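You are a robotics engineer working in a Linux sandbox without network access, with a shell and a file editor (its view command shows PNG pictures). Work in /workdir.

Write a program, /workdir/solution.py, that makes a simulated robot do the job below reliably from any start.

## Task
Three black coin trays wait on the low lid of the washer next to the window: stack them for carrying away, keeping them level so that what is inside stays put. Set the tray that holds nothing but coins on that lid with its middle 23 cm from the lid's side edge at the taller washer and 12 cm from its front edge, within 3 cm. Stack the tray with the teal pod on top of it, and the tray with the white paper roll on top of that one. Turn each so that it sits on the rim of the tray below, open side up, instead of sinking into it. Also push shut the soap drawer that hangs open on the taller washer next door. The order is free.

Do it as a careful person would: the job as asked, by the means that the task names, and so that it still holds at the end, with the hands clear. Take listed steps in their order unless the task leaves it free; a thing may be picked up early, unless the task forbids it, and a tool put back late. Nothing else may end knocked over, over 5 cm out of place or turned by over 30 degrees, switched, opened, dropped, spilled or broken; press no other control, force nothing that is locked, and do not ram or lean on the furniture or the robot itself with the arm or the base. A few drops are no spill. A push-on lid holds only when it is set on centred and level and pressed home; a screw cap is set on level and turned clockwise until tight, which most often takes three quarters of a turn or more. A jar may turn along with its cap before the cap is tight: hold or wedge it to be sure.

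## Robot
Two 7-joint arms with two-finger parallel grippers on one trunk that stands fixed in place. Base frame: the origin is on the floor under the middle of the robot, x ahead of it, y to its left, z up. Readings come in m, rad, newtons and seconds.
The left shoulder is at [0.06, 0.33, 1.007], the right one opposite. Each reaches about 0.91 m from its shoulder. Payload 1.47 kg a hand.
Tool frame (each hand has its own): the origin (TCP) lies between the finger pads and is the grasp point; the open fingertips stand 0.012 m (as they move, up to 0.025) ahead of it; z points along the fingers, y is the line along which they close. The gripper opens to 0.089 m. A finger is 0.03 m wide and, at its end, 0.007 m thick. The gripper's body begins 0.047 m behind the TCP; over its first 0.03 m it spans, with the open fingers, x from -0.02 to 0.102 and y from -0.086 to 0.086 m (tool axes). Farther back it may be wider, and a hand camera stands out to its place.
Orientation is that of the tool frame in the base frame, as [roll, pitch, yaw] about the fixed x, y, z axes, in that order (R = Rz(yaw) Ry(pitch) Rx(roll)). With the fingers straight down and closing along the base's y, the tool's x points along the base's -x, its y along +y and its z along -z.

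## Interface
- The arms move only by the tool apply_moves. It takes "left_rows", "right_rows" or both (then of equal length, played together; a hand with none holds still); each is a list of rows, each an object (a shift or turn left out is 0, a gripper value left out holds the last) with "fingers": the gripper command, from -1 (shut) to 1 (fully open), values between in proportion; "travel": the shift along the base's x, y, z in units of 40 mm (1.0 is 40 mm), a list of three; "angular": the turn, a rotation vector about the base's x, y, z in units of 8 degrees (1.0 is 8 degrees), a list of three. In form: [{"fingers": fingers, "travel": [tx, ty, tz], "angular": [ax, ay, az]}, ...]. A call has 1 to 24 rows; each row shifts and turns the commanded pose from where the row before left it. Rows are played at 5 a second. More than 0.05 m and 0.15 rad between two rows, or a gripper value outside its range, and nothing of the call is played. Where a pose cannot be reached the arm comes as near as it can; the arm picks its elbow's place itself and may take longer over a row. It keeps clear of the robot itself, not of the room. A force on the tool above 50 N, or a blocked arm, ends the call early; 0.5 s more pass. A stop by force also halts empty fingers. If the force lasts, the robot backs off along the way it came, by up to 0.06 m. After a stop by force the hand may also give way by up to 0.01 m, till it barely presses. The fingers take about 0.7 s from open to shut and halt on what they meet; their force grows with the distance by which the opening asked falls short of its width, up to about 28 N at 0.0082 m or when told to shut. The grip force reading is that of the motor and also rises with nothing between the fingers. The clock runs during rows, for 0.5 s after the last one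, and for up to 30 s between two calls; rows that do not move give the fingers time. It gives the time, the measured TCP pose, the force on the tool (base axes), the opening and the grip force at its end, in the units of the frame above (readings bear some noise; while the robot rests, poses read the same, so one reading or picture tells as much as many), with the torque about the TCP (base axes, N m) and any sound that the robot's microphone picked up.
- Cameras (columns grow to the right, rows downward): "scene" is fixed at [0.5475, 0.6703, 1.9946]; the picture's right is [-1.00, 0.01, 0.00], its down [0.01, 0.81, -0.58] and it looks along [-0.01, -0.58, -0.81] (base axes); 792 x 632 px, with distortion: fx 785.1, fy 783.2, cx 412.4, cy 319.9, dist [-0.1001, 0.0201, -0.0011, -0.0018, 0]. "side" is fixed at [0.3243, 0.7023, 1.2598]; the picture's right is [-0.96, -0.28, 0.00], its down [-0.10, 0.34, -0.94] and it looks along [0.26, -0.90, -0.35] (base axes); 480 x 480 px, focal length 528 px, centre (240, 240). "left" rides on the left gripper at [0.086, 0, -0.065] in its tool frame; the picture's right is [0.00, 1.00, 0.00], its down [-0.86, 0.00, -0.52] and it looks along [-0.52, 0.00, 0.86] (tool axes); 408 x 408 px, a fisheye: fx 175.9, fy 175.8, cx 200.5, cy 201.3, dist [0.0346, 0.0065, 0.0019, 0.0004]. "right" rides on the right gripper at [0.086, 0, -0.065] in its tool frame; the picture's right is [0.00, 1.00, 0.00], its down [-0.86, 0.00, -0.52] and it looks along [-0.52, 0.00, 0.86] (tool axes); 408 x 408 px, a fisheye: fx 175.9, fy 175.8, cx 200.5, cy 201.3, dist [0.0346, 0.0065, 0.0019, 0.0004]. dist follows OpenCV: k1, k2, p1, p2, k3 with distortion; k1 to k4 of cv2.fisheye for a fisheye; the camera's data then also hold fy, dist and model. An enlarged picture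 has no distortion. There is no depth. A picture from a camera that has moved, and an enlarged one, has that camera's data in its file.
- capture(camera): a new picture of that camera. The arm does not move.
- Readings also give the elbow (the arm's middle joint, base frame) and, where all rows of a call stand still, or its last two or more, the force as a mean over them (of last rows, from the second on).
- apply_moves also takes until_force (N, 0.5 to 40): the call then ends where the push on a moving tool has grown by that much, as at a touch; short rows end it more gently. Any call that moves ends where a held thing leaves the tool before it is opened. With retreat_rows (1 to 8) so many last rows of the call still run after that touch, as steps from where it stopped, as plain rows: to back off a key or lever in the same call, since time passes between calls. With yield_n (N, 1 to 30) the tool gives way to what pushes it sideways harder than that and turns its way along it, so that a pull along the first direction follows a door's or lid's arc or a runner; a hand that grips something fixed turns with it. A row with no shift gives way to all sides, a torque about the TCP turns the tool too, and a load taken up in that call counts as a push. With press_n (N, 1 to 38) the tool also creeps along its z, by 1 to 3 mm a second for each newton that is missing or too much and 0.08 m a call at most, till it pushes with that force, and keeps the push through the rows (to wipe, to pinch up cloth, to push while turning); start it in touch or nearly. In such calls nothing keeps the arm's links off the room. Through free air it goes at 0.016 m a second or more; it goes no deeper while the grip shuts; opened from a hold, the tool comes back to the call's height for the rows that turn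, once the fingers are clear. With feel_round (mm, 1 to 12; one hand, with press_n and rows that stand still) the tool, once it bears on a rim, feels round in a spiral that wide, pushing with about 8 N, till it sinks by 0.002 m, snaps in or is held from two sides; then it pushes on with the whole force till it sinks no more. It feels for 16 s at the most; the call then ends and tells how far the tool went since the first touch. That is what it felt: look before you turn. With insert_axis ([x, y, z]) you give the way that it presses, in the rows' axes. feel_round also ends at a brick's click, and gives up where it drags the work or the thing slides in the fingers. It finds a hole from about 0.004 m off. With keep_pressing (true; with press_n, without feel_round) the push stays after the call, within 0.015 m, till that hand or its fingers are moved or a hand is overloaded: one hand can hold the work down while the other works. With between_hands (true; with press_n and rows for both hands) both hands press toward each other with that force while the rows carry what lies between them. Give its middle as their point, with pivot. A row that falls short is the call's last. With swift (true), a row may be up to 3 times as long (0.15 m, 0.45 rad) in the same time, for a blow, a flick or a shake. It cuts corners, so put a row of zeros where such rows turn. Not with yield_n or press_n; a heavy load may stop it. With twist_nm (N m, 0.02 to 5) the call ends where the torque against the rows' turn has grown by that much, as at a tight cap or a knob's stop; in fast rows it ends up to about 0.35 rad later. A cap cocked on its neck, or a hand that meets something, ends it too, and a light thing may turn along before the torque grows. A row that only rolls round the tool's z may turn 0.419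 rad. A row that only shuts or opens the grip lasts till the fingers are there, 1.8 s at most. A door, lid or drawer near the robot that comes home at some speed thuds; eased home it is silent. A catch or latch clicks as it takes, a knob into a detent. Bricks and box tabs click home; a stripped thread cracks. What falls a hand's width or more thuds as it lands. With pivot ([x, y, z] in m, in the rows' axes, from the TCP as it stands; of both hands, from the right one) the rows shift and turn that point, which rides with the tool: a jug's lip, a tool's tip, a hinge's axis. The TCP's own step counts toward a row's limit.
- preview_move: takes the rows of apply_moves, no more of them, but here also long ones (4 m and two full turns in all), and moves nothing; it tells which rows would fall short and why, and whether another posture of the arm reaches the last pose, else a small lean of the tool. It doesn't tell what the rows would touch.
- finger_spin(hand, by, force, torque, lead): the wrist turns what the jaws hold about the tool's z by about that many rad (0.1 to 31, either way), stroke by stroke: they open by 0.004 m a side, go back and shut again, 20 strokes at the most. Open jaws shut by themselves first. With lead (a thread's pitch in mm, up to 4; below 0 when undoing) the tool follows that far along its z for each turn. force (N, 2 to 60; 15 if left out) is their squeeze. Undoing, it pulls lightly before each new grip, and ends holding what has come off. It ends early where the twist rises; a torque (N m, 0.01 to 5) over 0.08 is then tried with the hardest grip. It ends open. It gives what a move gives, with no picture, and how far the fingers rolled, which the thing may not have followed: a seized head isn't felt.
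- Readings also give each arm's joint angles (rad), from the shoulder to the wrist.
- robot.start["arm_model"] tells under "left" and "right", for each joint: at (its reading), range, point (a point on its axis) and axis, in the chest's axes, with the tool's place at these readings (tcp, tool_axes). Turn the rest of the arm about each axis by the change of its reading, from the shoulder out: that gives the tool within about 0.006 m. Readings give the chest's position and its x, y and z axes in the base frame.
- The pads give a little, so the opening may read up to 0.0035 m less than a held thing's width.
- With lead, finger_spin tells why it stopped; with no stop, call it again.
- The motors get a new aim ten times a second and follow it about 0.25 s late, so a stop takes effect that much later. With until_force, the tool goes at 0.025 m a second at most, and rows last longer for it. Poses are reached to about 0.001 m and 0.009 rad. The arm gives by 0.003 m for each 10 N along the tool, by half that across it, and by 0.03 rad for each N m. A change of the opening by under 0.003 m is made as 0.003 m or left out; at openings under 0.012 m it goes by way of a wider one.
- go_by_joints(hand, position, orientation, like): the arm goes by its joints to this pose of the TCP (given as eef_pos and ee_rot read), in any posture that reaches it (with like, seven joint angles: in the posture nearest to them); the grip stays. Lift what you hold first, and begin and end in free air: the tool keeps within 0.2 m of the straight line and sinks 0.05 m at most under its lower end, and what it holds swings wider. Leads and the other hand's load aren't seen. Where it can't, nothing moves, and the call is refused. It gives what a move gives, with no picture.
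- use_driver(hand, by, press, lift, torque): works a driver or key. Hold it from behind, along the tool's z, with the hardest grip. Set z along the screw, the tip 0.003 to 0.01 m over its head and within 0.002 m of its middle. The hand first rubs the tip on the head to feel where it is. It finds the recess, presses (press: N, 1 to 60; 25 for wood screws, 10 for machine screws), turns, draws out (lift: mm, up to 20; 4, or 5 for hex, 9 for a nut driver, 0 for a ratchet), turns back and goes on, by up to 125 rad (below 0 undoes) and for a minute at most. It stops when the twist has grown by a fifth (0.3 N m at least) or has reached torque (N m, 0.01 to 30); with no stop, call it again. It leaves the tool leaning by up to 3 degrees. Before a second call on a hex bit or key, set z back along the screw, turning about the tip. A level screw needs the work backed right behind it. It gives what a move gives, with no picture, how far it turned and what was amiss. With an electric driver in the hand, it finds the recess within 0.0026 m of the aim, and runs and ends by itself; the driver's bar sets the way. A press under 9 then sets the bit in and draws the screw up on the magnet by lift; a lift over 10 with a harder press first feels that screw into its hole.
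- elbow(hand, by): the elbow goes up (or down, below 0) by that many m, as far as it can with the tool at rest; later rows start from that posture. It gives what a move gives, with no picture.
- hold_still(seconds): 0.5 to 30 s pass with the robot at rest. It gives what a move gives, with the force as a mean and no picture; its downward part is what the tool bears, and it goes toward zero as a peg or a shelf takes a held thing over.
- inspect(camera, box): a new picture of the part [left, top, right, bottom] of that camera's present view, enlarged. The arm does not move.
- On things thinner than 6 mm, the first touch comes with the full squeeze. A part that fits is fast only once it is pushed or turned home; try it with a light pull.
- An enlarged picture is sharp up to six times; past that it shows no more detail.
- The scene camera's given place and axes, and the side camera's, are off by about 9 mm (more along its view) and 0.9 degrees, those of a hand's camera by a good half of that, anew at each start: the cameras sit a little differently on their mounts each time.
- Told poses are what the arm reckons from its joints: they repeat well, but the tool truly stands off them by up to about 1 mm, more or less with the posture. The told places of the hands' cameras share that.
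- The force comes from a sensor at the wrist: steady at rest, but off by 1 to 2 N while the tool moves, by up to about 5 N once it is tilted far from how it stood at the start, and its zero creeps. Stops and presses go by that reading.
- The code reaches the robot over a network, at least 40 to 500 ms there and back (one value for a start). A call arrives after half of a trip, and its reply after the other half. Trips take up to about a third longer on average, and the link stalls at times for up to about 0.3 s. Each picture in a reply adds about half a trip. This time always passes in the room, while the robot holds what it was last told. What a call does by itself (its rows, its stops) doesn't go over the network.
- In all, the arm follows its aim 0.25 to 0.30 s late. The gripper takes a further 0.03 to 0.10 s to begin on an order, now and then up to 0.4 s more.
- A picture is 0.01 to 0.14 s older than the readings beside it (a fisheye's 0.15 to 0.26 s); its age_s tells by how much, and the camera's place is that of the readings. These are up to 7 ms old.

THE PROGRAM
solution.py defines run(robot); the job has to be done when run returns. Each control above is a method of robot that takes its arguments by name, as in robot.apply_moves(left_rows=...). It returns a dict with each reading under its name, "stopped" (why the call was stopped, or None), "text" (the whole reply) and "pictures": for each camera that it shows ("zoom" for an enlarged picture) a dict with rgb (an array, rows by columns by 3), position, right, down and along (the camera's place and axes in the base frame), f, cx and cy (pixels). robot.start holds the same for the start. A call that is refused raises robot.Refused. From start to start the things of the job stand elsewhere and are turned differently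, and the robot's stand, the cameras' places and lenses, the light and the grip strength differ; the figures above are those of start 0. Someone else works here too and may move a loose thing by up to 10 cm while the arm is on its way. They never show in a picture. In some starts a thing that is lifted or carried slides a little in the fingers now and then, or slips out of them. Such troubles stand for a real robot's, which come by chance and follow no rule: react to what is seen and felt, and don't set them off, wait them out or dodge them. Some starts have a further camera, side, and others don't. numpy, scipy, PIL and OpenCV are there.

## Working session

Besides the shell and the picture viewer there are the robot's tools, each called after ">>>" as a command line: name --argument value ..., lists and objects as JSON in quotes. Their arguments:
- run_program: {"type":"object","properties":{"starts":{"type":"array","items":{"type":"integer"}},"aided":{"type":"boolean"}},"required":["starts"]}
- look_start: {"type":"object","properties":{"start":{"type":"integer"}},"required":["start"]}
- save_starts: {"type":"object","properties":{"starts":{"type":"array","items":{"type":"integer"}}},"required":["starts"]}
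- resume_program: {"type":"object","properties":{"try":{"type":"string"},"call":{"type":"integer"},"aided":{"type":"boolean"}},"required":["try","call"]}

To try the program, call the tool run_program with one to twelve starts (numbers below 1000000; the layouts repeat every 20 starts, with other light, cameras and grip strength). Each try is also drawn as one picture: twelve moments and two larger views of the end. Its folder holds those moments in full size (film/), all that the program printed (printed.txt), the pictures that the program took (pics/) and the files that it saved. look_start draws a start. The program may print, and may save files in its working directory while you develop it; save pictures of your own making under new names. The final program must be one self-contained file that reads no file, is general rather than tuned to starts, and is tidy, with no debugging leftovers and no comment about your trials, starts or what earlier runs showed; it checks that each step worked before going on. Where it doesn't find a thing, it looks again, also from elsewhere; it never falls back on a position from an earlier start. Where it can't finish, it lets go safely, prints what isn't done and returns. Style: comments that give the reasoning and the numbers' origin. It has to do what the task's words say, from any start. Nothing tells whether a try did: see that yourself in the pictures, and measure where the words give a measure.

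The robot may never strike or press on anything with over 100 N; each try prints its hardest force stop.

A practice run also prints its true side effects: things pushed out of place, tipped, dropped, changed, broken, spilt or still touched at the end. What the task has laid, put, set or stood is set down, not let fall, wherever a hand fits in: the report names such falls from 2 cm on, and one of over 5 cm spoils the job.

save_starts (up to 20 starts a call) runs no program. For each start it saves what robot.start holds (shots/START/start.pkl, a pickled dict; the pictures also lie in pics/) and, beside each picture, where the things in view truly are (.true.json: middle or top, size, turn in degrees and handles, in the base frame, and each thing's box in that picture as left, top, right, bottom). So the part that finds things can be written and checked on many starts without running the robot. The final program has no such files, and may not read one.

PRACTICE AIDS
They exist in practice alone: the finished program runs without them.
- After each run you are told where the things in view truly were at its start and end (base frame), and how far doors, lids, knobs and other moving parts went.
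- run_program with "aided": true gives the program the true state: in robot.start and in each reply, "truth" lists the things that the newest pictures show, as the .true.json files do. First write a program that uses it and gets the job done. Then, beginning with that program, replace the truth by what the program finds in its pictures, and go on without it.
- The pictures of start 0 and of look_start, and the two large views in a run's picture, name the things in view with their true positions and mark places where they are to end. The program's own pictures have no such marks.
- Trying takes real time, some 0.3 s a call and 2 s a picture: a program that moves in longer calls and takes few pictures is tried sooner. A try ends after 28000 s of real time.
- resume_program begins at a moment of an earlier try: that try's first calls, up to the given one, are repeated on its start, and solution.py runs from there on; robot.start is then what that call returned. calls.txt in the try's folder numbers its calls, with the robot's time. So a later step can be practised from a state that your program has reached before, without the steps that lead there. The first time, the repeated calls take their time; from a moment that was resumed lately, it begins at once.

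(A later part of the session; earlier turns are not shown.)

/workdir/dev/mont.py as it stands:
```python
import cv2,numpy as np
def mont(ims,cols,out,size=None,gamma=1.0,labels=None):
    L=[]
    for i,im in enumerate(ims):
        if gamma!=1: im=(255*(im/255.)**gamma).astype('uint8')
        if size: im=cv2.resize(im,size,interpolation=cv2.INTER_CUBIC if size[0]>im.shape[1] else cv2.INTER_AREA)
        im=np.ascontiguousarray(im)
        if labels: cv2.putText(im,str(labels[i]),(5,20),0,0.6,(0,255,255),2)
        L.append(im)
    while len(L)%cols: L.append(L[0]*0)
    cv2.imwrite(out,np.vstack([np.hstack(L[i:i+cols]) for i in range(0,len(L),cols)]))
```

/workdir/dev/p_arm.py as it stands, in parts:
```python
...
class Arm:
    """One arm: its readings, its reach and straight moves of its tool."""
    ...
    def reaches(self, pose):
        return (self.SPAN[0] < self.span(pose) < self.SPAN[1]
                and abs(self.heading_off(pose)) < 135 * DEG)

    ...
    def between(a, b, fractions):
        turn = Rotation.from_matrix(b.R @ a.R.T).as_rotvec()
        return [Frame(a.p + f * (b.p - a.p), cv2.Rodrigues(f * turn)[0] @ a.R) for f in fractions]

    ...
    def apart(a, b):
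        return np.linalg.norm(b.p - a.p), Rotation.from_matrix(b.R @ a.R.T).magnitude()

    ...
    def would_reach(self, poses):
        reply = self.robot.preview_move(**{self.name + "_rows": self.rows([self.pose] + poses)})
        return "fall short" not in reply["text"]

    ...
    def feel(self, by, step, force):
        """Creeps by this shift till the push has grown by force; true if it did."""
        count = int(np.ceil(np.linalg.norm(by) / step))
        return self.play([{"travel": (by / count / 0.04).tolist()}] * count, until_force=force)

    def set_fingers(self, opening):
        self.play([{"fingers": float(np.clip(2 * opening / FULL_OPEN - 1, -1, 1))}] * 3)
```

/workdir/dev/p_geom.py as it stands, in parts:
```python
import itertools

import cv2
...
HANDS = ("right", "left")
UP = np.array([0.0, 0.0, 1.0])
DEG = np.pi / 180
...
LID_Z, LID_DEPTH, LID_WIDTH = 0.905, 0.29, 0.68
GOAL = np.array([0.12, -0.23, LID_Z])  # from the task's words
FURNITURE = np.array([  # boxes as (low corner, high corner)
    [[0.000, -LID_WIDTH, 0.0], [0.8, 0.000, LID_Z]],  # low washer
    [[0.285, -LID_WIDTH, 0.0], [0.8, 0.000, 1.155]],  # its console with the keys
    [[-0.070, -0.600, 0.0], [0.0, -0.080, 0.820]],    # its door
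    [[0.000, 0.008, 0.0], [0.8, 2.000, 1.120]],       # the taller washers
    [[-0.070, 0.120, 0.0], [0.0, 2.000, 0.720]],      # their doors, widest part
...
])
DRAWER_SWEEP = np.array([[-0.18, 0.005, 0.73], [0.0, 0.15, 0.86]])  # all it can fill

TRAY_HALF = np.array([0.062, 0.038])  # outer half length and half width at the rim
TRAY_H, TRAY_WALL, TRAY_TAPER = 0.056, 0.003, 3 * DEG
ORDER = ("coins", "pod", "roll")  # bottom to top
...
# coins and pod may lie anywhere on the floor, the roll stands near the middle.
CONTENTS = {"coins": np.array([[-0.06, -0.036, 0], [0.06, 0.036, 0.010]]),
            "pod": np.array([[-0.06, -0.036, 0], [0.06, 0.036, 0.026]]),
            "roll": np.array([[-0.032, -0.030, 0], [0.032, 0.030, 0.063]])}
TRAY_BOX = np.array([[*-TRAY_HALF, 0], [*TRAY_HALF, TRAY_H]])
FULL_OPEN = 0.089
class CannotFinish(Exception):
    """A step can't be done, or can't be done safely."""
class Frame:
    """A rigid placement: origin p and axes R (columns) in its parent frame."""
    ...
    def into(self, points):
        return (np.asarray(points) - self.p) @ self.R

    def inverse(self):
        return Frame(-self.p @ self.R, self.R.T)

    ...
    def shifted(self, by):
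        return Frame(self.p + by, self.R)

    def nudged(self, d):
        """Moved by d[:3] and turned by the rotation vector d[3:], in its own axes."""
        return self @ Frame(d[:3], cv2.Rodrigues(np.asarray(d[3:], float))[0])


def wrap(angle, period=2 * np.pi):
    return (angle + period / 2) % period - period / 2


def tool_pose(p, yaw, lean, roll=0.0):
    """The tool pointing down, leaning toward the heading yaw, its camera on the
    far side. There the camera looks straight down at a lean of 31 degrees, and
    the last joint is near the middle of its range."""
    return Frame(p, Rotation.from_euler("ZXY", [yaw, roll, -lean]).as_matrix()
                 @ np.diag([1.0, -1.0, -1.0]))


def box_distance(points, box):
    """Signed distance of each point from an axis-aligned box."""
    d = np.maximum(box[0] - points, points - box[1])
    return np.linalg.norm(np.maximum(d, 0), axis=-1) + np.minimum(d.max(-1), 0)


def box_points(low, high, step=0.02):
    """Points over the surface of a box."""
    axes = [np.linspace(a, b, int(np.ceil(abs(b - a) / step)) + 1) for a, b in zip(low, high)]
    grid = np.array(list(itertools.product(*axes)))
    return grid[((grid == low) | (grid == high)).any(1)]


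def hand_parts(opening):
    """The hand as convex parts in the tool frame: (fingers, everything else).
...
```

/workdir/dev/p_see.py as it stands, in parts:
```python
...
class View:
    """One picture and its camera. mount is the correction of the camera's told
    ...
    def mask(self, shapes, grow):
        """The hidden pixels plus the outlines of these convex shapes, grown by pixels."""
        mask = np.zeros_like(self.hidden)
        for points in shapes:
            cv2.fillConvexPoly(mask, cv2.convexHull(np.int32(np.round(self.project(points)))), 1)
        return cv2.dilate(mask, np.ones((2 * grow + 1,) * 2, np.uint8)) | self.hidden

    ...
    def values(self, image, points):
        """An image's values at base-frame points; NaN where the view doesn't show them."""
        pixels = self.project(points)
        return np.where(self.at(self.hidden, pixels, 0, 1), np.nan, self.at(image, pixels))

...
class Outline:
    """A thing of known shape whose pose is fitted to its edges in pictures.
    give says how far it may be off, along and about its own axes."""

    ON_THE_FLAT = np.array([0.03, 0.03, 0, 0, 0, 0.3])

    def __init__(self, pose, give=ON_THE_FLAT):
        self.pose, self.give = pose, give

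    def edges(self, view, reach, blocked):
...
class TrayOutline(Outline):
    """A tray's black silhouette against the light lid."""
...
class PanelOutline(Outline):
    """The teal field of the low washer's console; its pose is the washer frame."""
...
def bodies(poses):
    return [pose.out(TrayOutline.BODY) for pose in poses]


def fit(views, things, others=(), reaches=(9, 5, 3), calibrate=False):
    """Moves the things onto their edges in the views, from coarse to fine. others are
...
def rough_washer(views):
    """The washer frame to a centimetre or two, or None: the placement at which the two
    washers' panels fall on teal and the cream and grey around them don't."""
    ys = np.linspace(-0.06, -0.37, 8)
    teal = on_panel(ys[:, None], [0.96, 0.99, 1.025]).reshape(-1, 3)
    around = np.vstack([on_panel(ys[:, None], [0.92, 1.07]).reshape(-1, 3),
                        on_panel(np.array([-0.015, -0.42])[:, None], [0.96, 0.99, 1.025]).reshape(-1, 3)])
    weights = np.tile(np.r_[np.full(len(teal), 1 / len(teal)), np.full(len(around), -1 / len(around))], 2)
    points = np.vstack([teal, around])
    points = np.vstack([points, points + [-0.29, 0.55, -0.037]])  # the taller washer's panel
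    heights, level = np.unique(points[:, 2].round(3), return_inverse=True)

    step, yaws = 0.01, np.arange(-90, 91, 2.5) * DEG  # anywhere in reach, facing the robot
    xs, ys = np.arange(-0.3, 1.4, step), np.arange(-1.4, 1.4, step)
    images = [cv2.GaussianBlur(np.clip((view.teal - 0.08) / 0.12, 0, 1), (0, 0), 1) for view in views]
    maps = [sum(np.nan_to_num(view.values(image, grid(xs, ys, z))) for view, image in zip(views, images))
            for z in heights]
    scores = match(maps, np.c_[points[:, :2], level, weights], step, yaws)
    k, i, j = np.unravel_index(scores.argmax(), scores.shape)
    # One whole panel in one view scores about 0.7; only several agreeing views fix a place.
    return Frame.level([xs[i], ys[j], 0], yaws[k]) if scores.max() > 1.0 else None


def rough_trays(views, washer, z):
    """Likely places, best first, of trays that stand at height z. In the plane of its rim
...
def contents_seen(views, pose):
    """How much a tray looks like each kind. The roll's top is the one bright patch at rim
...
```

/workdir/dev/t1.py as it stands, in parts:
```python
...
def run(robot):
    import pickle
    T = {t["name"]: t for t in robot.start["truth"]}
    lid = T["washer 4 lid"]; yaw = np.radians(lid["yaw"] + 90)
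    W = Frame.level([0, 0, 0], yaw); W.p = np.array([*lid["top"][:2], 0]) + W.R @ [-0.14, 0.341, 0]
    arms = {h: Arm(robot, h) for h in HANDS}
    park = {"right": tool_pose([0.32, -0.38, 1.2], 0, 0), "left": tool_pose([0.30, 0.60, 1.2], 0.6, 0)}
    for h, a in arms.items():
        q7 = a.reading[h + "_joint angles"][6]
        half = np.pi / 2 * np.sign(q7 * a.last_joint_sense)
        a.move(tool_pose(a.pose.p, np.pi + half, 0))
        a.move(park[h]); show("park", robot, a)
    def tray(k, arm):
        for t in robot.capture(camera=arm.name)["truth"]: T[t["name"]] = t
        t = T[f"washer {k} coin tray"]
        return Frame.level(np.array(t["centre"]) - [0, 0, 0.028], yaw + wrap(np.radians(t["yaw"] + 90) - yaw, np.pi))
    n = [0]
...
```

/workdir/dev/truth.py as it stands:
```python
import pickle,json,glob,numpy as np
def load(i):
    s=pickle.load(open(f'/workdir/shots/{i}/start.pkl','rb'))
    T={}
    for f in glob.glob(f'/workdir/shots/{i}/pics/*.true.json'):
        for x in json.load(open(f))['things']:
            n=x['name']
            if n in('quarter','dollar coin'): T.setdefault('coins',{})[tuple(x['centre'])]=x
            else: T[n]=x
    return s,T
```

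View /workdir/dev/m0.png

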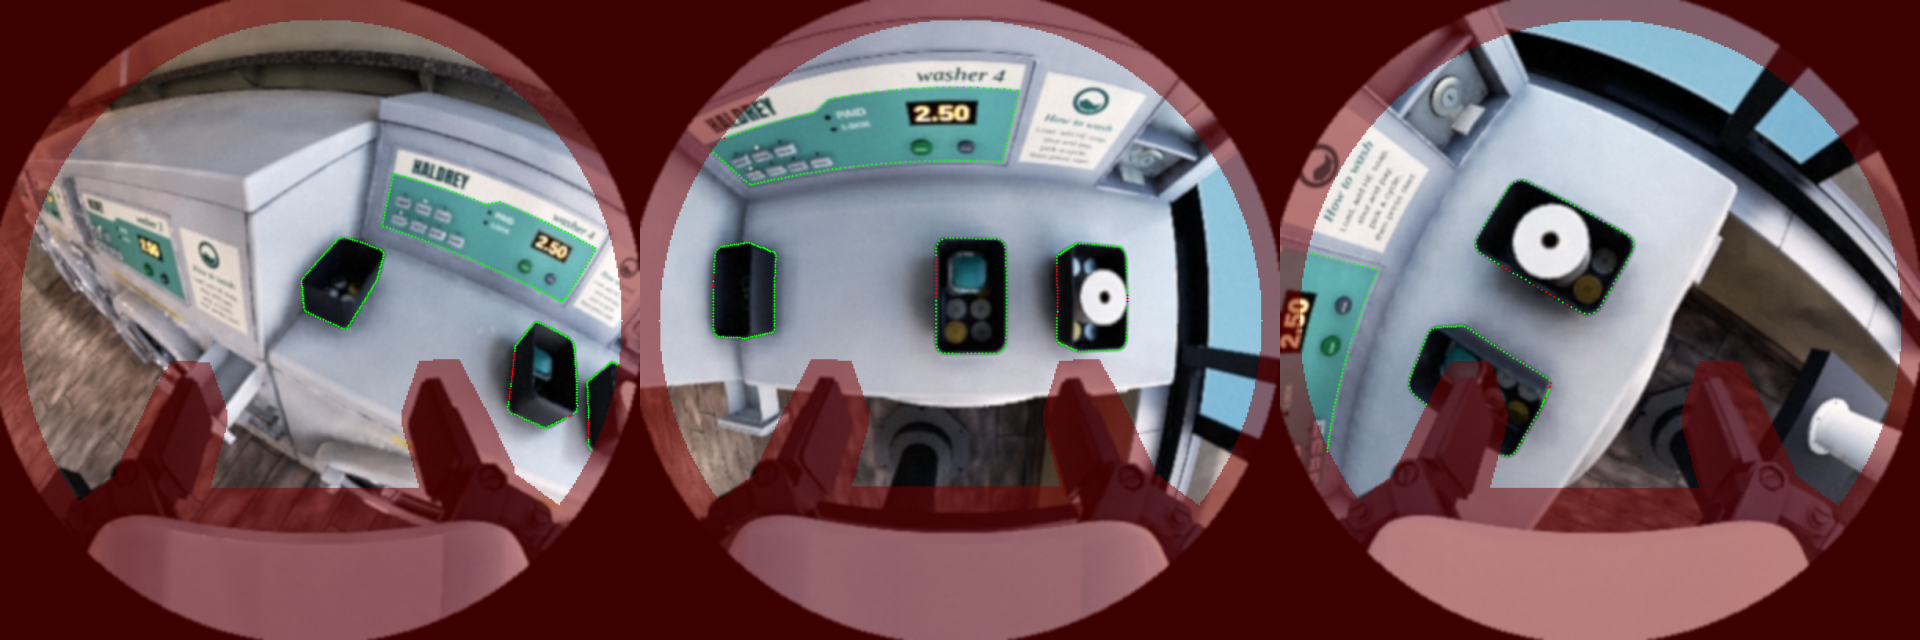

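```bash
cd /workdir; cat > dev/p_plan.py <<'E'


# ---------------------------------------------------------------------------
# Planning
# ---------------------------------------------------------------------------
Grip = namedtuple("Grip", "tool opening width cost")  # tool: its pose in the tray's frame
Move = namedtuple("Move", "name arm grip start goal height cost")  # height: of the carried floor

MARGIN = 0.008  # kept free all round; things are located to about 3 mm
LIFT = 0.022    # a carried tray stays this far over its support, more than it tends to slide


class Room:
    """The washer frame and the trays' poses by name."""

    def __init__(self, washer, trays):
        self.washer, self.trays = washer, trays

    def without(self, name):
        return Room(self.washer, {n: pose for n, pose in self.trays.items() if n != name})

    def having(self, name, pose):
        return Room(self.washer, {**self.trays, name: pose})

    def gaps(self, poses, points):
        """For each pose, how far its points stay from everything in the room."""
        points = np.array([pose.out(points) for pose in poses])
        local = self.washer.into(points)
        # The furniture's shapes are known less well than the trays'.
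        gaps = [box_distance(local, box) - 0.004 for box in FURNITURE]
        for name, pose in self.trays.items():
            gaps += [box_distance(pose.into(points), box) for box in (TRAY_BOX, CONTENTS[name])]
        return np.min(gaps, axis=(0, 2))

    def beneath(self, name):
        """The trays that this one stands on."""
        pose = self.trays[name]
        return [n for n, other in self.trays.items()
                if level_of(other) < level_of(pose) and flat_distance(other, pose) < 0.07]

    def uncovered(self):
        covered = [n for name in self.trays for n in self.beneath(name)]
        return [name for name in self.trays if name not in covered]

    def goals(self, name):
        """Where a tray belongs, as (pose, cost). Turned alike, trays nest; crosswise, each
        rests on both long walls of the one below. The lowest may stand at any angle."""
        level = ORDER.index(name)
        if level == 0:
            return [(self.washer @ Frame.level(GOAL, yaw * DEG), abs(yaw) / 45)
                    for yaw in (0, -20, 20, -45, 45, 90)]
        return [(self.trays[ORDER[level - 1]] @ Frame.level(UP * TRAY_H, 90 * DEG), 0)]

    def unstacked(self):
        """The trays from the lowest misplaced one on. The limits are about half of the task's
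        3 cm and of the 22 mm by which a tray overhangs the wall that carries it."""
        for level, name in enumerate(ORDER):
            pose, goal = self.trays[name], self.goals(name)[0][0]
            if (level_of(pose) != level or flat_distance(pose, goal) > (0.012 if level else 0.018)
                    or level and abs(wrap(pose.yaw - goal.yaw, np.pi)) > 20 * DEG):
                return ORDER[level:]
        return ()


def sweep(*corners):
    """Poses about every 15 mm and 6 degrees along straight moves through the corners."""
    poses = [corners[0]]
    for a, b in zip(corners, corners[1:]):
        far, angle = Arm.apart(a, b)
        poses += Arm.between(a, b, np.linspace(0, 1, int(max(far / 0.015, angle / 0.1)) + 2)[1:])
    return poses


def at_height(pose, z):
    return pose.shifted(UP * (z - pose.p[2]))


def hover(tool):
    """Over a grip, with the fingertips above the rim and the whole tray in the camera's view."""
    forward = np.cross(tool.R[:, 1], UP) * -1
    return tool.shifted(0.06 * UP - 0.02 * forward)


@functools.cache
def hand_points(opening):
    fingers, rest = hand_parts(opening)
    return np.vstack(fingers + rest)


@functools.cache
def grips(name):
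    """Ways to hold a tray, each as deep as rim and contents allow. Astride it hangs level by
    itself. Pinching a wall takes less room, but the farther that wall is from the middle, the
    more the weight twists the grip. A greater lean reaches farther and holds less deep."""
    x, y = TRAY_HALF - TRAY_WALL / 2
    kinds = [((0, 0), yaw, FULL_OPEN, 2 * TRAY_HALF[1], 0) for yaw in (0, 180)]
    for side, yaw in itertools.product((1, -1), (0, 180)):
        kinds += [((0, side * y), yaw, 0.026, TRAY_WALL, 1.5),
                  ((side * x, 0), yaw + 90, 0.026, TRAY_WALL, 5)]
    found = []
    for (spot, yaw, opening, width, cost), lean in itertools.product(kinds, (25, 35, 45)):
        parts = [hand_parts(opening), hand_parts(width)]
        fingers, rest = (np.vstack(parts[0][k] + parts[1][k]) for k in (0, 1))
        for depth in np.arange(0.018, -0.005, -0.002):
            tool = tool_pose([*spot, TRAY_H - depth], yaw * DEG, lean * DEG)
            if (box_distance(tool.out(np.vstack([fingers, rest])), CONTENTS[name]).min() > 0.003
                    and box_distance(tool.out(rest), TRAY_BOX).min() > 0.003):
                found.append(Grip(tool, opening, width, cost + (lean - 25) / 40))
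                break
    return found


def direct_moves(room, arms, name, goals):
    """The ways, cheapest first, to lift a tray and carry it straight to one of the goals."""
    start, rest = room.trays[name], room.without(name)
    body, options = box_points(*TRAY_BOX), []
    for (place, cost), half_turn in itertools.product(goals, (0, np.pi)):
        goal = Frame.level(place.p, place.yaw + half_turn)
        cost += abs(wrap(goal.yaw - start.yaw)) / 4
        if rest.gaps([goal.shifted(UP * LIFT)], body)[0] > MARGIN:
            # Changing hands takes time, so the first arm is preferred.
            options += [(cost + grip.cost + 2 * k, arm, grip, goal)
                        for k, arm in enumerate(arms) for grip in grips(name)]
    # A tray that starts close to a neighbour need only come no closer.
    body_margin = min(MARGIN, rest.gaps([start.shifted(UP * LIFT)], body)[0] - 0.001)
    for cost, arm, grip, goal in sorted(options, key=lambda option: option[0]):
        ends = [start @ grip.tool, goal @ grip.tool]
        if not all(arm.reaches(tool) and arm.reaches(hover(tool)) for tool in ends):
            continue
        if min(rest.gaps(sweep(hover(tool), tool), hand_points(grip.opening)).min()
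               for tool in ends) < MARGIN:
            continue
        for height in max(start.p[2], goal.p[2]) + LIFT + TRAY_H * np.arange(3):
            across = sweep(at_height(start, height), at_height(goal, height))
            tools = [pose @ grip.tool for pose in across]
            if (all(map(arm.reaches, tools)) and rest.gaps(across, body).min() > body_margin
                    and rest.gaps(tools, hand_points(grip.width)).min() > MARGIN):
                yield Move(name, arm, grip, start, goal, height, cost)
                break


def outlook(room, arms, names):
    """The cost of stacking these trays by one move each; 10 for each that is left."""
    move = names and next(direct_moves(room, arms, names[0], room.goals(names[0])), None)
    if not move:
        return 10 * len(names)
    return move.cost + outlook(room.having(move.name, move.goal), arms, names[1:])


def useful_moves(room, arms):
    """Moves that bring the stack on, best first: the next tray straight to its place, else
    one that sets a tray aside so as to uncover it, make way for it or bring it into reach."""
    name, *later = room.unstacked()
    if name in room.uncovered():
        moves = []
        for goal in room.goals(name):
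            ahead = outlook(room.having(name, goal[0]), arms, later)
            moves += [move._replace(cost=move.cost + ahead) for move in
                      itertools.islice(direct_moves(room, arms, name, [goal]), 3)]
        yield from sorted(moves, key=lambda move: move.cost)

    spots = [room.washer @ Frame.level([x, y, LID_Z], yaw * DEG) for x in (0.10, 0.15)
             for y in np.arange(-0.10, -0.61, -0.05) for yaw in (0, 45, 90, -45)
             if np.hypot(x - GOAL[0], y - GOAL[1]) > 0.12]
    loose = [n for n in room.uncovered() if n in (name, *later)]
    for other in sorted(loose, key=lambda n: -level_of(room.trays[n])):
        for spot in sorted(spots, key=lambda spot: np.dot(Arm.apart(spot, room.trays[other]), [1, 0.1])):
            after = room.having(other, spot)
            # Room for a finger on each side, to take it up again.
            if room.without(other).gaps([spot.shifted(UP * 0.04)], box_points(*TRAY_BOX))[0] < 0.03:
                continue
            move = next(direct_moves(room, arms, other, [(spot, 0)]), None)
            if move and (room.beneath(other)
                         or next(direct_moves(after, arms, name, after.goals(name)), None)):
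                yield move


def route(room, arm, goal):
    """The corners of a free way for the empty hand: straight, or drawn back in front of the
    washers and above a full stack. None if there is none."""
    def drawn_back(pose):
        x, y, _ = room.washer.into(pose.p)
        return Frame(room.washer.out([min(x, -0.06), min(y, -0.12), 1.15]), pose.R)

    start, points = arm.pose, hand_points(round(arm.opening, 3))
    # Fast moves get a wide berth, but no wider than their ends have.
    berth = min(0.025, *room.gaps([start, goal], points)) - 0.003
    for via in ([], [drawn_back(goal)], [drawn_back(start)], [drawn_back(start), drawn_back(goal)]):
        if all(map(arm.reaches, via)) and room.gaps(sweep(start, *via, goal), points).min() > berth:
            return via + [goal]
    return None
E
cat > dev/p_task.py <<'E'


# ---------------------------------------------------------------------------
# The job
# ---------------------------------------------------------------------------
class Surprise(Exception):
    """Things are not as last seen; the hand is empty and clear, so look again."""


class Job:
    # Beside the trunk, higher than the taller washer and out of the other arm's way.
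    PARK = {"right": tool_pose([0.32, -0.38, 1.2], 0, 0), "left": tool_pose([0.30, 0.60, 1.2], 0.6, 0)}
    # Where along the lid each hand looks from, and with which headings.
    LOOKOUTS = {"right": (-0.13, -0.30, -0.47), "left": (-0.13, -0.22, -0.31)}
    HEADINGS = (35 * DEG, 0, -35 * DEG)
    SEEN = 0.5  # share of an outline that must be confirmed; things that aren't there get 0.15

    def __init__(self, robot):
        self.robot, self.room = robot, None
        self.arms = [Arm(robot, name) for name in HANDS]
        self.arm = self.arms[0]  # the one at work; the other is parked
        self.mounts = {name: np.zeros(6) for name in HANDS}
        self.calibrated = set()

    # -- getting about --------------------------------------------------------
    def get_ready(self):
        """Turns each hand's camera to the front, the way that unwinds the last joint."""
        for arm in self.arms[::-1]:
            park, last_joint = self.PARK[arm.name], arm.reading[arm.name + "_joint angles"][6]
            if Arm.apart(arm.pose, park)[1] > 100 * DEG:
                spin = -np.sign(last_joint * arm.last_joint_sense) * np.pi / 2
                self.go(arm.pose.nudged([0, 0, 0, 0, 0, spin]), arm)
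            self.go(park, arm)

    def go(self, pose, arm=None):
        """A straight move through free air."""
        stopped = (arm or self.arm).move(pose)
        if stopped:
            raise CannotFinish("the arm was stopped: " + stopped)

    def travel(self, goal):
        corners = route(self.room, self.arm, goal) if self.room else [goal]
        if corners is None:
            raise CannotFinish("there is no free way for the hand")
        for corner in corners:
            self.go(corner)

    def park(self):
        self.travel(self.PARK[self.arm.name])

    def change_to(self, arm):
        if arm is not self.arm:
            self.park()
            self.arm = arm

    # -- looking --------------------------------------------------------------
    def look(self):
        name = self.arm.name
        view = View(self.robot.capture(camera=name)["pictures"][name], self.mounts[name])
        fingers, rest = hand_parts(self.arm.opening)
        view.hidden = view.mask([self.arm.pose.out(part) for part in fingers + rest[:3]], 4)
        return view

    def find_washer(self):
        """Finds the washer roughly, then makes sure of it from close by."""
        views = [View(picture) for picture in self.robot.start["pictures"].values()]
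        for again in (False, True):
            if again:
                self.park()
                views = [View(self.robot.capture(camera="scene")["pictures"]["scene"])]
                for heading in (-50, -10, 30):
                    self.go(tool_pose(self.PARK[self.arm.name].p, heading * DEG, 60 * DEG))
                    views.append(self.look())
            washer = rough_washer(views)
            if washer:
                self.room = Room(washer, {})
                views = self.look_over_lid(0)
                if self.measure_washer(views):
                    return views
        raise CannotFinish("the washer was not found")

    def look_over_lid(self, shift):
        """Pictures of the lid from up to three places, each as far forward as the arm gets."""
        stops = list(zip(self.LOOKOUTS[self.arm.name], self.HEADINGS))
        if self.room.washer.into(self.arm.pose.p)[1] < stops[1][0]:
            stops.reverse()
        views = []
        for y, heading in stops:
            poses = [self.room.washer @ tool_pose([x, y + shift, 1.14], heading, lean * DEG)
                     for x, lean in ((-0.02, 30), (-0.06, 38), (-0.11, 45))]
            for pose in filter(self.arm.reaches, poses):
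                self.travel(pose)
                views.append(self.look())
                break
        return views

    def measure_washer(self, views):
        """Fits the washer frame, and this camera's mount with it, to the console's panel."""
        panel = PanelOutline(self.room.washer)
        fit(views, [panel], bodies(self.room.trays.values()), (14, 8, 4), calibrate=True)
        if (panel.support(views, bodies(self.room.trays.values())) or 0) < self.SEEN:
            self.mounts[self.arm.name][:] = 0
            return False
        self.room.washer = panel.pose
        return True

    def find_trays(self, views):
        """Finds the trays that are open to view from above and tells them by their contents.
        Covered ones are taken to have stayed under their top. True if that makes three."""
        room, found = self.room, []
        known = [room.trays[name] for name in room.uncovered()]
        fresh = (pose for level in (2, 1, 0)
                 for pose in rough_trays(views, room.washer, LID_Z + level * TRAY_H))
        for guess in itertools.chain(known, fresh):
            tray, others = TrayOutline(guess), bodies(t.pose for t in found)
            if all(flat_distance(guess, t.pose) > 0.07 for t in found):
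                fit(views, [tray], others)
                if (tray.support(views, others) or 0) > self.SEEN:
                    found.append(tray)
            if sum(level_of(t.pose) + 1 for t in found) >= len(ORDER):
                break
        if sum(level_of(t.pose) + 1 for t in found) != len(ORDER):
            return False

        if self.arm.name not in self.calibrated:
            panel = PanelOutline(room.washer)
            fit(views, [panel, *found], reaches=(3, 2), calibrate=True)
            room.washer = panel.pose
            self.calibrated.add(self.arm.name)

        looks = [contents_seen(views, tray.pose) for tray in found]
        names = max(itertools.permutations(ORDER, len(found)),
                    key=lambda names: sum(look[name] for look, name in zip(looks, names)))
        trays = {name: tray.pose for name, tray in zip(names, found)}
        if min(look[name] for look, name in zip(looks, names)) < 0.4:
            return False
        for name in set(names) & set(room.trays):
            was, now = room.trays[name], trays[name]
            shift = Frame.level(now.p, was.yaw + wrap(now.yaw - was.yaw, np.pi)) @ was.inverse()
            if level_of(now) == level_of(was):
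                trays.update({n: shift @ room.trays[n] for n in room.beneath(name)})
        if len(trays) == len(ORDER):
            room.trays = trays
        return len(trays) == len(ORDER)

    def survey(self):
        """Locates all trays anew; if one is missing, again from other places."""
        for shift in (0, -0.07, 0.05):
            views = self.look_over_lid(shift)
            if ((self.arm.name in self.calibrated or self.measure_washer(views))
                    and self.find_trays(views)):
                return
        raise CannotFinish("the three trays are not all to be seen standing upright")

    def stands(self, view, name, within):
        """Refines a tray's pose in one picture. False if it isn't within that distance of where
        it should be, None if too little of it shows."""
        tray, others = TrayOutline(self.room.trays[name]), bodies(self.room.without(name).trays.values())
        fit([view], [tray], others, (14, 7, 3))
        support = tray.support([view], others)
        if support is None:
            return None
        if support < self.SEEN or flat_distance(tray.pose, self.room.trays[name]) > within:
            return False
        self.room.trays[name] = tray.pose
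        return True

    def held(self, view, name, expected):
        """The held tray's pose in the tool frame, or None if it can't be made out."""
        # Between the pads it can slide and swing, but hardly shift or turn sideways.
        tray = TrayOutline(self.arm.pose @ expected, np.array([0.01, 0.01, 0.02, 0.05, 0.05, 0.05]))
        others = bodies(self.room.without(name).trays.values())
        fit([view], [tray], others, (20, 10, 5, 3))
        if (tray.support([view], others) or 0) < self.SEEN:
            return None
        return self.arm.pose.inverse() @ tray.pose

    # -- the trays ------------------------------------------------------------
    def stack_trays(self):
        for _ in range(12):  # three moves do it; the rest is for slips and repairs
            if self.room.unstacked():
                try:
                    self.make_a_move()
                    if self.room.unstacked():
                        continue
                except Surprise as surprise:
                    print("Looking again:", surprise)
            self.survey()
            if not self.room.unstacked():
                return
        raise CannotFinish("too many moves went wrong")

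    def make_a_move(self):
        for move in useful_moves(self.room, self.arms):
            arm, grip = move.arm, move.grip
            self.change_to(arm)
            if arm.name not in self.calibrated:
                return self.survey()
            way_in = route(self.room, arm, hover(move.start @ grip.tool))
            carry = [move.start, at_height(move.start, move.height),
                     at_height(move.goal, move.height), move.goal]
            if way_in and arm.would_reach(way_in + [pose @ grip.tool for pose in carry]):
                self.grasp(move)
                return self.carry(move)
        raise CannotFinish(f"the {self.room.unstacked()[0]} tray can't be brought to its place")

    def grasp(self, move):
        arm, name, grip = self.arm, move.name, move.grip
        arm.set_fingers(grip.opening)
        self.travel(hover(move.start @ grip.tool))
        if not self.stands(self.look(), name, 0.008):
            raise Surprise(f"the {name} tray is not where it was")
        tool = self.room.trays[name] @ grip.tool
        self.go(tool.shifted(UP * 0.045))
        # 6 N is well over the sensor's 2 N of error in motion.
        if arm.move(tool, step=0.01, until_force=6):
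            self.withdraw(f"the fingers met something on the way to the {name} tray")
        if not self.stands(self.look(), name, 0.005):
            self.withdraw(f"the {name} tray is not between the fingers")
        arm.set_fingers(0)
        if not self.grips(grip):
            arm.set_fingers(grip.opening)
            self.withdraw(f"the fingers did not close on the {name} tray")

    def grips(self, grip):
        """The pads give, so a wall reads somewhat thinner than it is, but never as nothing."""
        return max(grip.width - 0.004, 0.001) < self.arm.opening < grip.width + 0.004

    def withdraw(self, reason):
        self.go(self.arm.pose.shifted(UP * 0.06))
        raise Surprise(reason)

    def carry(self, move):
        arm, name, grip = self.arm, move.name, move.grip
        start, nominal = self.room.trays[name], grip.tool.inverse()
        picked = arm.pose

        def put_back(reason):
            if arm.opening > 0.001:
                if flat_distance(arm.pose, picked) > 0.003:
                    arm.move(at_height(picked, arm.pose.p[2]), step=0.02, turn=0.1)
                arm.feel(picked.p - arm.pose.p - UP * 0.003, 0.002, 3)
                arm.set_fingers(grip.opening)
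            self.withdraw(reason)

        def check_hold(stopped, expected):
            if stopped or not self.grips(grip):
                put_back(f"the {name} tray slipped out of the fingers")
            view = self.look()
            held = self.held(view, name, expected)
            # Past 10 mm, less than half of the pads is left on the wall.
            if held is None or (np.array(Arm.apart(held, nominal)) > [0.010, 10 * DEG]).any():
                put_back(f"the {name} tray slid in the fingers")
            return view, held

        view, held = check_hold(arm.move(picked.shifted(UP * (move.height - start.p[2])), step=0.015), nominal)
        self.room.trays[name] = arm.pose @ held
        for below in self.room.without(name).uncovered():
            if flat_distance(self.room.trays[below], move.goal) < 0.07 and self.stands(view, below, 0.008) is False:
                self.room.trays[name] = start
                put_back(f"the {below} tray is not where it was")
        self.room.trays[name] = start
        # Aiming the tray, not the tool, levels it and makes up for any slide.
        over = at_height(move.goal, move.height)
        view, held = check_hold(arm.move(over @ held.inverse(), step=0.02, turn=0.1), held)
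        arm.move(move.goal.shifted(UP * 0.010) @ held.inverse(), step=0.01, until_force=6)
        touched = arm.feel(-UP * 0.017, 0.001, 3)
        off = (arm.pose @ held).p[2] - move.goal.p[2]
        if not touched or abs(off) > 0.006:
            arm.move(over @ held.inverse(), step=0.015)
            put_back(f"the {name} tray did not touch down where it should")
        arm.set_fingers(grip.opening)
        self.room.trays[name] = move.goal
        self.go(arm.pose.shifted(UP * 0.045))
        self.go(hover(move.goal @ grip.tool))
        if not self.stands(self.look(), name, 0.015):
            raise Surprise(f"the {name} tray does not stand where it was set")

    # -- the drawer -----------------------------------------------------------
    def shut_drawer(self):
        """Pushes on the drawer's ledge with the closed fingertips. The hand is turned 45 degrees
        and leans as much, which keeps its camera off the taller washer's keys."""
        self.change_to(self.arms[0])
        arm, washer = self.arm, self.room.washer
        inward = washer.R[:, 0]

        def pose(x, y=0.06, z=0.814):
            return washer @ tool_pose([x, y, z], 45 * DEG, 45 * DEG)

        def short_of_home():
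            return DRAWER_HOME - washer.into(arm.pose.p)[0]

        arm.set_fingers(0)
        above, ready = pose(-0.21, -0.05, 1.0), pose(-0.21)  # clear of it even when fully drawn
        self.travel(above)
        if not arm.would_reach([ready, pose(DRAWER_HOME)]):
            raise CannotFinish("the drawer is out of reach")
        self.go(ready)
        slack, shut = arm.force @ inward, False
        for _ in range(2):
            arm.feel(inward * (short_of_home() - 0.008), 0.004, 20)
            # The catch takes up to 35 N; add to the push in small steps till it clicks.
            clicked, push = False, 0
            while not clicked and push < 36 and short_of_home() > -0.008:
                arm.feel(inward * 0.004, 0.001, 40 - push)
                clicked, push = "click" in arm.reading["text"], max(slack - arm.force @ inward, 0)
            # Let go and touch it again: it must have stayed in.
            self.go(pose(DRAWER_HOME - 0.025))
            touched = arm.feel(inward * 0.033, 0.001, 3)
            shut = (clicked or push >= 36) and touched and abs(short_of_home()) < 0.007
            self.go(ready)
            if shut:
                break
        self.go(above)
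        arm.set_fingers(FULL_OPEN)
        if not shut:
            raise CannotFinish("the drawer did not latch")


def run(robot):
    job = Job(robot)
    left_to_do = {"shutting the soap drawer": job.shut_drawer, "stacking the trays": job.stack_trays}
    try:
        job.get_ready()
        if not job.find_trays(job.find_washer()):
            job.survey()
        for step, do in list(left_to_do.items()):
            try:
                do()
                del left_to_do[step]
            except CannotFinish as reason:
                print(f"Gave up {step}: {reason}.")
        job.park()
    except (CannotFinish, robot.Refused) as reason:
        print(f"Stopped: {reason}.")
    print("Not done: " + " and ".join(left_to_do) if left_to_do else "Done.")
E
python - <<'E'
import re
s=open('/workdir/dev/p_geom.py').read()
s=s.replace("import itertools\n","import functools\nimport itertools\nfrom collections import namedtuple\n")
s=s.replace("TRAY_H, TRAY_WALL, TRAY_TAPER = 0.056, 0.003, 3 * DEG","TRAY_H, TRAY_WALL = 0.056, 0.003")
s=s.replace("DRAWER_SWEEP = np.array([[-0.18, 0.005, 0.73], [0.0, 0.15, 0.86]])  # all it can fill\n","DRAWER_HOME = -0.055  # x of the TCP whose closed fingertips touch the shut drawer's ledge\n")
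s=s.replace("def tool_pose(p, yaw, lean, roll=0.0):","def tool_pose(p, yaw, lean):").replace('Rotation.from_euler("ZXY", [yaw, roll, -lean])','Rotation.from_euler("ZY", [yaw, -lean])')
s=s.replace("def tool_pose(","def flat_distance(a, b):\n    return np.linalg.norm((a.p - b.p)[:2])\n\n\ndef level_of(tray):\n    \"\"\"0 for a tray on the lid, 1 for one on top of that, and so on.\"\"\"\n    return round((tray.p[2] - LID_Z) / TRAY_H)\n\n\ndef tool_pose(")
open('/workdir/dev/p_geom.py','w').write(s)
s=open('/workdir/dev/p_see.py').read().replace("if scores.max() > 1.0 else None","if scores.max() > 1.4 else None")
open('/workdir/dev/p_see.py','w').write(s)
E
cat > dev/test_p.py <<'E'
import sys,time; sys.path.insert(0,'dev')
from truth import *
exec(''.join(open(f'dev/{p}.py').read() for p in ('p_geom','p_arm','p_see','p_plan','p_task')))
from test_s import trueW as tW,trueT as tT
def F(f): return Frame(f.p,f.R)
class R:
    def __init__(s,st): s.start=st
def gdesc(g): return f"{(g.tool.p*1000).round()} h{np.degrees(np.arctan2(g.tool.R[0,1],-g.tool.R[1,1])):.0f} l{np.degrees(np.arccos(-g.tool.R[2,2])):.0f}"
def setup(i):
    s,T=load(i); W=F(tW(T)); arms=[Arm(R(s),h) for h in HANDS]
    return arms,Room(W,{n:F(tT(T,k+1)) for k,n in enumerate(ORDER)})
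def play(arms,room,verbose=True):
    out=[]
    for n in range(8):
        if not room.unstacked(): return out
        m=next(useful_moves(room,arms),None)
        if m is None: return out+['STUCK']
        W=room.washer
        out.append(f"{m.name} {m.arm.name[0]} {gdesc(m.grip)} ->{W.into(m.goal.p)[:2].round(2)} {np.degrees(wrap(m.goal.yaw-W.yaw)):.0f} z{m.height-LID_Z:.3f}")
        room=room.having(m.name,m.goal)
    return out+['LOOP']
if __name__=='__main__':
    print(hover(tool_pose([0,0,0],0,0.5)).p)
    for n in ORDER: print(n,[gdesc(g) for g in grips(n) if g.tool.p[0]>=0 and g.tool.p[1]>=0 and g.tool.R[1,1]<0.5 and g.tool.R[0,1]>-0.5])
    for i in range(20):
        t=time.time(); print(i,' | '.join(play(*setup(i))),f'{time.time()-t:.1f}s')
E
python dev/test_p.py
```

```text
[-0.02  0.    0.06]
coins ['[ 0.  0. 38.] h0 l25', '[ 0.  0. 38.] h0 l35', '[ 0.  0. 44.] h0 l45', '[ 0. 36. 48.] h0 l25', '[ 0. 36. 52.] h0 l35', '[ 0. 36. 54.] h0 l45', '[60.  0. 48.] h90 l25', '[60.  0. 52.] h90 l35', '[60.  0. 54.] h90 l45']
pod ['[ 0.  0. 52.] h0 l25', '[ 0.  0. 52.] h0 l35', '[ 0.  0. 52.] h0 l45', '[ 0. 36. 60.] h0 l25', '[ 0. 36. 60.] h0 l35', '[ 0. 36. 58.] h0 l45', '[60.  0. 60.] h90 l25', '[60.  0. 60.] h90 l35', '[60.  0. 58.] h90 l45']
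roll ['[ 0.  0. 38.] h0 l25', '[ 0.  0. 38.] h0 l35', '[ 0.  0. 44.] h0 l45', '[60.  0. 50.] h90 l25', '[60.  0. 52.] h90 l35', '[60.  0. 56.] h90 l45']
0 coins r [ 0.  0. 38.] h0 l25 ->[ 0.12 -0.23] 0 z0.022 | pod r [ 0.  0. 52.] h0 l45 ->[ 0.12 -0.23] 90 z0.078 | roll r [ 0.  0. 38.] h0 l25 ->[ 0.12 -0.23] -0 z0.134 0.6s
1 coins r [  0. -36.  48.] h0 l25 ->[ 0.12 -0.23] 0 z0.022 | pod r [ 0.  0. 52.] h0 l25 ->[ 0.12 -0.23] 90 z0.078 | roll r [ 0.  0. 38.] h0 l25 ->[ 0.12 -0.23] -0 z0.134 0.6s
2 coins r [ 0.  0. 38.] h0 l25 ->[ 0.12 -0.23] 0 z0.022 | pod r [ 0.  0. 52.] h0 l25 ->[ 0.12 -0.23] 90 z0.078 | roll r [ 0.  0. 38.] h0 l25 ->[ 0.12 -0.23] -0 z0.134 0.6s
3 coins r [  0. -36.  52.] h0 l35 ->[ 0.12 -0.23] -20 z0.022 | pod r [ 0.  0. 52.] h0 l35 ->[ 0.12 -0.23] 70 z0.078 | roll r [ 0.  0. 38.] h0 l35 ->[ 0.12 -0.23] -20 z0.134 0.8s
4 coins r [ 0.  0. 38.] h0 l25 ->[ 0.12 -0.23] 0 z0.022 | pod r [ 0.  0. 52.] h0 l25 ->[ 0.12 -0.23] 90 z0.078 | roll r [ 0.  0. 38.] h0 l25 ->[ 0.12 -0.23] 0 z0.134 0.6s
5 coins r [  0. -36.  48.] h0 l25 ->[ 0.12 -0.23] 0 z0.022 | pod r [ 0.  0. 52.] h0 l25 ->[ 0.12 -0.23] 90 z0.078 | roll r [ 0.  0. 38.] h0 l25 ->[ 0.12 -0.23] -0 z0.134 0.8s
6 coins r [ 0.  0. 38.] h0 l25 ->[ 0.12 -0.23] 0 z0.022 | pod r [ 0.  0. 52.] h0 l25 ->[ 0.12 -0.23] 90 z0.078 | roll r [ 0.  0. 38.] h0 l25 ->[ 0.12 -0.23] 0 z0.134 0.6s
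7 coins r [  0. -36.  48.] h0 l25 ->[ 0.12 -0.23] 0 z0.022 | pod r [ 0.  0. 52.] h0 l25 ->[ 0.12 -0.23] 90 z0.078 | roll r [ 0.  0. 38.] h0 l25 ->[ 0.12 -0.23] -0 z0.134 0.7s
8 coins r [  0. -36.  48.] h0 l25 ->[ 0.12 -0.23] 0 z0.022 | pod r [ 0.  0. 52.] h0 l25 ->[ 0.12 -0.23] 90 z0.078 | roll r [ 0.  0. 38.] h0 l25 ->[ 0.12 -0.23] -0 z0.134 0.6s
9 coins r [ 0.  0. 38.] h0 l25 ->[ 0.12 -0.23] 0 z0.022 | pod r [ 0.  0. 52.] h0 l25 ->[ 0.12 -0.23] 90 z0.078 | roll r [ 0.  0. 38.] h0 l25 ->[ 0.12 -0.23] 0 z0.134 0.5s
10 coins r [  0. -36.  48.] h0 l25 ->[ 0.12 -0.23] 0 z0.022 | pod r [ 0.  0. 52.] h0 l25 ->[ 0.12 -0.23] 90 z0.078 | roll r [ 0.  0. 38.] h0 l25 ->[ 0.12 -0.23] 0 z0.134 0.8s
11 coins r [  0. -36.  48.] h0 l25 ->[ 0.12 -0.23] 0 z0.022 | pod r [ 0.  0. 52.] h0 l25 ->[ 0.12 -0.23] 90 z0.078 | roll r [ 0.  0. 38.] h0 l25 ->[ 0.12 -0.23] -0 z0.134 0.7s
12 coins r [ 0.  0. 38.] h0 l25 ->[ 0.12 -0.23] 0 z0.022 | pod r [ 0.  0. 52.] h0 l25 ->[ 0.12 -0.23] 90 z0.078 | roll r [ 0.  0. 38.] h0 l25 ->[ 0.12 -0.23] 0 z0.134 0.6s
13 coins r [  0. -36.  48.] h0 l25 ->[ 0.12 -0.23] 0 z0.022 | pod r [ 0.  0. 52.] h0 l25 ->[ 0.12 -0.23] 90 z0.078 | roll r [ 0.  0. 38.] h0 l25 ->[ 0.12 -0.23] -0 z0.134 0.7s
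14 coins r [  0. -36.  48.] h0 l25 ->[ 0.12 -0.23] 0 z0.022 | pod r [ 0.  0. 52.] h0 l25 ->[ 0.12 -0.23] 90 z0.078 | roll r [ 0.  0. 38.] h0 l25 ->[ 0.12 -0.23] -0 z0.134 0.8s
15 coins r [ 0.  0. 38.] h0 l25 ->[ 0.12 -0.23] 0 z0.022 | pod r [ 0.  0. 52.] h0 l25 ->[ 0.12 -0.23] 90 z0.078 | roll r [ 0.  0. 38.] h0 l25 ->[ 0.12 -0.23] 0 z0.134 0.5s
16 coins r [  0. -36.  52.] h0 l35 ->[ 0.12 -0.23] -20 z0.022 | pod r [ 0.  0. 52.] h0 l35 ->[ 0.12 -0.23] 70 z0.078 | roll r [ 0.  0. 38.] h0 l35 ->[ 0.12 -0.23] -20 z0.134 0.6s
17 coins r [  0. -36.  54.] h0 l45 ->[ 0.12 -0.23] -20 z0.022 | pod r [ 0.  0. 52.] h0 l35 ->[ 0.12 -0.23] 70 z0.078 | roll r [ 0.  0. 38.] h0 l35 ->[ 0.12 -0.23] -20 z0.134 0.7s
18 coins r [  0. -36.  52.] h0 l35 ->[ 0.12 -0.23] -20 z0.022 | pod r [ 0.  0. 52.] h0 l35 ->[ 0.12 -0.23] 70 z0.078 | roll r [ 0.  0. 38.] h0 l35 ->[ 0.12 -0.23] -20 z0.134 0.7s
19 coins l [  0. -36.  48.] h0 l25 ->[ 0.12 -0.23] -20 z0.022 | pod r [ 0.  0. 52.] h0 l35 ->[ 0.12 -0.23] 70 z0.078 | roll r [ 0.  0. 38.] h0 l35 ->[ 0.12 -0.23] -20 z0.134 0.7s
```

```bash
cd /workdir; python - <<'E'
s=open('/workdir/dev/p_geom.py').read()
s=s.replace("[[-0.06, -0.036, 0], [0.06, 0.036, 0.010]]","[[-0.058, -0.034, 0], [0.058, 0.034, 0.010]]").replace("[[-0.06, -0.036, 0], [0.06, 0.036, 0.026]]","[[-0.058, -0.034, 0], [0.058, 0.034, 0.026]]")
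open('/workdir/dev/p_geom.py','w').write(s)
E
python dev/test_p.py | head -6
cat > dev/rec.py <<'E'


# ======================= development recorder =======================
import pickle, traceback, sys
_LOG = open("log.txt", "w")
def log(*a): print(*a, file=_LOG, flush=True)
_T = {}
def _true(name):
    t = _T.get(f"washer {ORDER.index(name) + 1} coin tray")
    return t and Frame.level(np.array(t["centre"]) - [0, 0, 0.028], np.radians(t["yaw"] + 90))
def _err(a, name):
    b = _true(name)
    if b is None: return "-"
    return f"{name} err {(b.into(a.p) * 1000).round(1)} {np.degrees(wrap(a.yaw - b.yaw, np.pi)):.1f} tilt {np.degrees(a.tilt):.1f}/{_T[f'washer {ORDER.index(name) + 1} coin tray']['tilt']}"
class _Rec:
    def __init__(s, robot): s.r, s.start, s.Refused, s.n, s.job, s.k = robot, robot.start, robot.Refused, 0, None, 0; s.note(robot.start)
    def note(s, r):
        for t in r.get("truth", []): _T[t["name"]] = t
    def apply_moves(s, **k):
        r = s.r.apply_moves(**k); s.note(r); s.k += 1
        h = "left" if "left_rows" in k else "right"
        W = s.job.room.washer if s.job.room else Frame.level([0, 0, 0], 0)
        extra = [l for l in r["text"].split("\n") if any(w in l for w in ("reach", "heard", "short"))]
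        log(f"  #{s.k} t{r['time']:.0f} {h[0]} n{len(k[h + '_rows'])} f{k.get('until_force', '')} W{W.into(r[h + '_eef_pos']).round(4)} F{r[h + '_wrist_force']} w{r[h + '_gripper_width']}", (r["stopped"] or "")[:70], extra or "")
        return r
    def preview_move(s, **k):
        r = s.r.preview_move(**k); s.k += 1; log("  preview", r["text"][:200].replace("\n", " ")); return r
    def capture(s, **k):
        r = s.r.capture(**k); s.note(r); s.n += 1; s.k += 1
        who = sys._getframe(2).f_code.co_name
        j = s.job
        d = dict(r); d.update(state={a: b for a, b in j.arm.reading.items() if a != "pictures"}, hand=j.arm.name, mount=j.mounts[j.arm.name].copy(), T=dict(_T),
                 room=j.room and ((j.room.washer.p, j.room.washer.R), {n: (p.p, p.R) for n, p in j.room.trays.items()}))
        pickle.dump(d, open(f"{s.n:02d}_{who}.pkl", "wb")); log(f"  PIC {s.n:02d}_{who}")
        return r
def _wrap(cls, name, after):
    f = getattr(cls, name)
    def g(self, *a, **k):
        try: out = f(self, *a, **k)
        except Exception as e: log("!!", name, repr(e)); raise
        after(self, out, *a); return out
    setattr(cls, name, g)
def _werr(j):
    lid = _T.get("washer 4 lid")
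    if not lid: return ""
    W = Frame.level([0, 0, 0], np.radians(lid["yaw"] + 90)); W.p = np.array([*lid["top"][:2], 0]) + W.R @ [-0.14, 0.340, 0]
    return f"Werr {(W.into(j.room.washer.out([0.12, -0.23, 0])) * 1000 - [120, -230, 0]).round(1)} {np.degrees(j.room.washer.yaw - W.yaw):.1f}"
_wrap(Outline, "support", lambda s, o, *a: log("    support", type(s).__name__[:4], o and round(o, 2)))
_wrap(Job, "measure_washer", lambda j, o, *a: log("washer", o, _werr(j), (j.mounts[j.arm.name] * 1000).round(1)))
_wrap(Job, "find_trays", lambda j, o, *a: log("TRAYS", o, _werr(j), (j.mounts[j.arm.name] * 1000).round(1), [_err(p, n) for n, p in j.room.trays.items()], [(j.room.washer.into(p.p).round(3).tolist(), round(np.degrees(wrap(p.yaw - j.room.washer.yaw, np.pi)))) for p in j.room.trays.values()]))
_wrap(Job, "stands", lambda j, o, v, n, *a: log("STANDS", o, _err(j.room.trays[n], n)))
_wrap(Job, "held", lambda j, o, v, n, e: log("HELD", o and (_err(j.arm.pose @ o, n), np.round(Arm.apart(o, e), 4))))
_g = Job.grasp
def _grasp(j, m):
    g = m.grip; log(f"MOVE {m.name} {m.arm.name} {(g.tool.p * 1000).round()} h{np.degrees(np.arctan2(g.tool.R[0, 1], -g.tool.R[1, 1])):.0f} l{np.degrees(np.arccos(-g.tool.R[2, 2])):.0f} -> {j.room.washer.into(m.goal.p).round(3)} {np.degrees(wrap(m.goal.yaw - j.room.washer.yaw)):.0f} cost {m.cost:.1f}")
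    return _g(j, m)
Job.grasp = _grasp
_wrap(Job, "make_a_move", lambda *a: None)
_wrap(Job, "shut_drawer", lambda *a: log("DRAWER ok"))
_init = Job.__init__
def _ji(j, robot): robot.job = j; _init(j, robot)
Job.__init__ = _ji
_run = run
def run(robot):
    try: _run(_Rec(robot))
    except Exception: log(traceback.format_exc()); print(traceback.format_exc()[-600:])
E
cat > dev/build.sh <<'E'
#!/bin/sh
cd /workdir/dev; cat p_geom.py p_arm.py p_see.py p_plan.py p_task.py > ../solution.py
[ "$1" = dev ] && cat rec.py >> ../solution.py
python -c "import ast;ast.parse(open('/workdir/solution.py').read())"; wc -l ../solution.py
E
chmod +x dev/build.sh; dev/build.sh dev
```

```text
[-0.02  0.    0.06]
coins ['[ 0.  0. 38.] h0 l25', '[ 0.  0. 38.] h0 l35', '[ 0.  0. 44.] h0 l45', '[ 0. 36. 48.] h0 l25', '[ 0. 36. 52.] h0 l35', '[ 0. 36. 54.] h0 l45', '[60.  0. 48.] h90 l25', '[60.  0. 52.] h90 l35', '[60.  0. 54.] h90 l45']
pod ['[ 0.  0. 38.] h0 l25', '[ 0.  0. 38.] h0 l35', '[ 0.  0. 44.] h0 l45', '[ 0. 36. 60.] h0 l25', '[ 0. 36. 60.] h0 l35', '[ 0. 36. 58.] h0 l45', '[60.  0. 60.] h90 l25', '[60.  0. 60.] h90 l35', '[60.  0. 58.] h90 l45']
roll ['[ 0.  0. 38.] h0 l25', '[ 0.  0. 38.] h0 l35', '[ 0.  0. 44.] h0 l45', '[60.  0. 50.] h90 l25', '[60.  0. 52.] h90 l35', '[60.  0. 56.] h90 l45']
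0 coins r [ 0.  0. 38.] h0 l25 ->[ 0.12 -0.23] 0 z0.022 | pod r [ 0.  0. 38.] h0 l35 ->[ 0.12 -0.23] 90 z0.078 | roll r [ 0.  0. 38.] h0 l25 ->[ 0.12 -0.23] -0 z0.134 0.5s
1 coins r [  0. -36.  48.] h0 l25 ->[ 0.12 -0.23] 0 z0.022 | pod r [ 0.  0. 38.] h0 l25 ->[ 0.12 -0.23] 90 z0.078 | roll r [ 0.  0. 38.] h0 l25 ->[ 0.12 -0.23] -0 z0.134 0.6s
1129 ../solution.py
```

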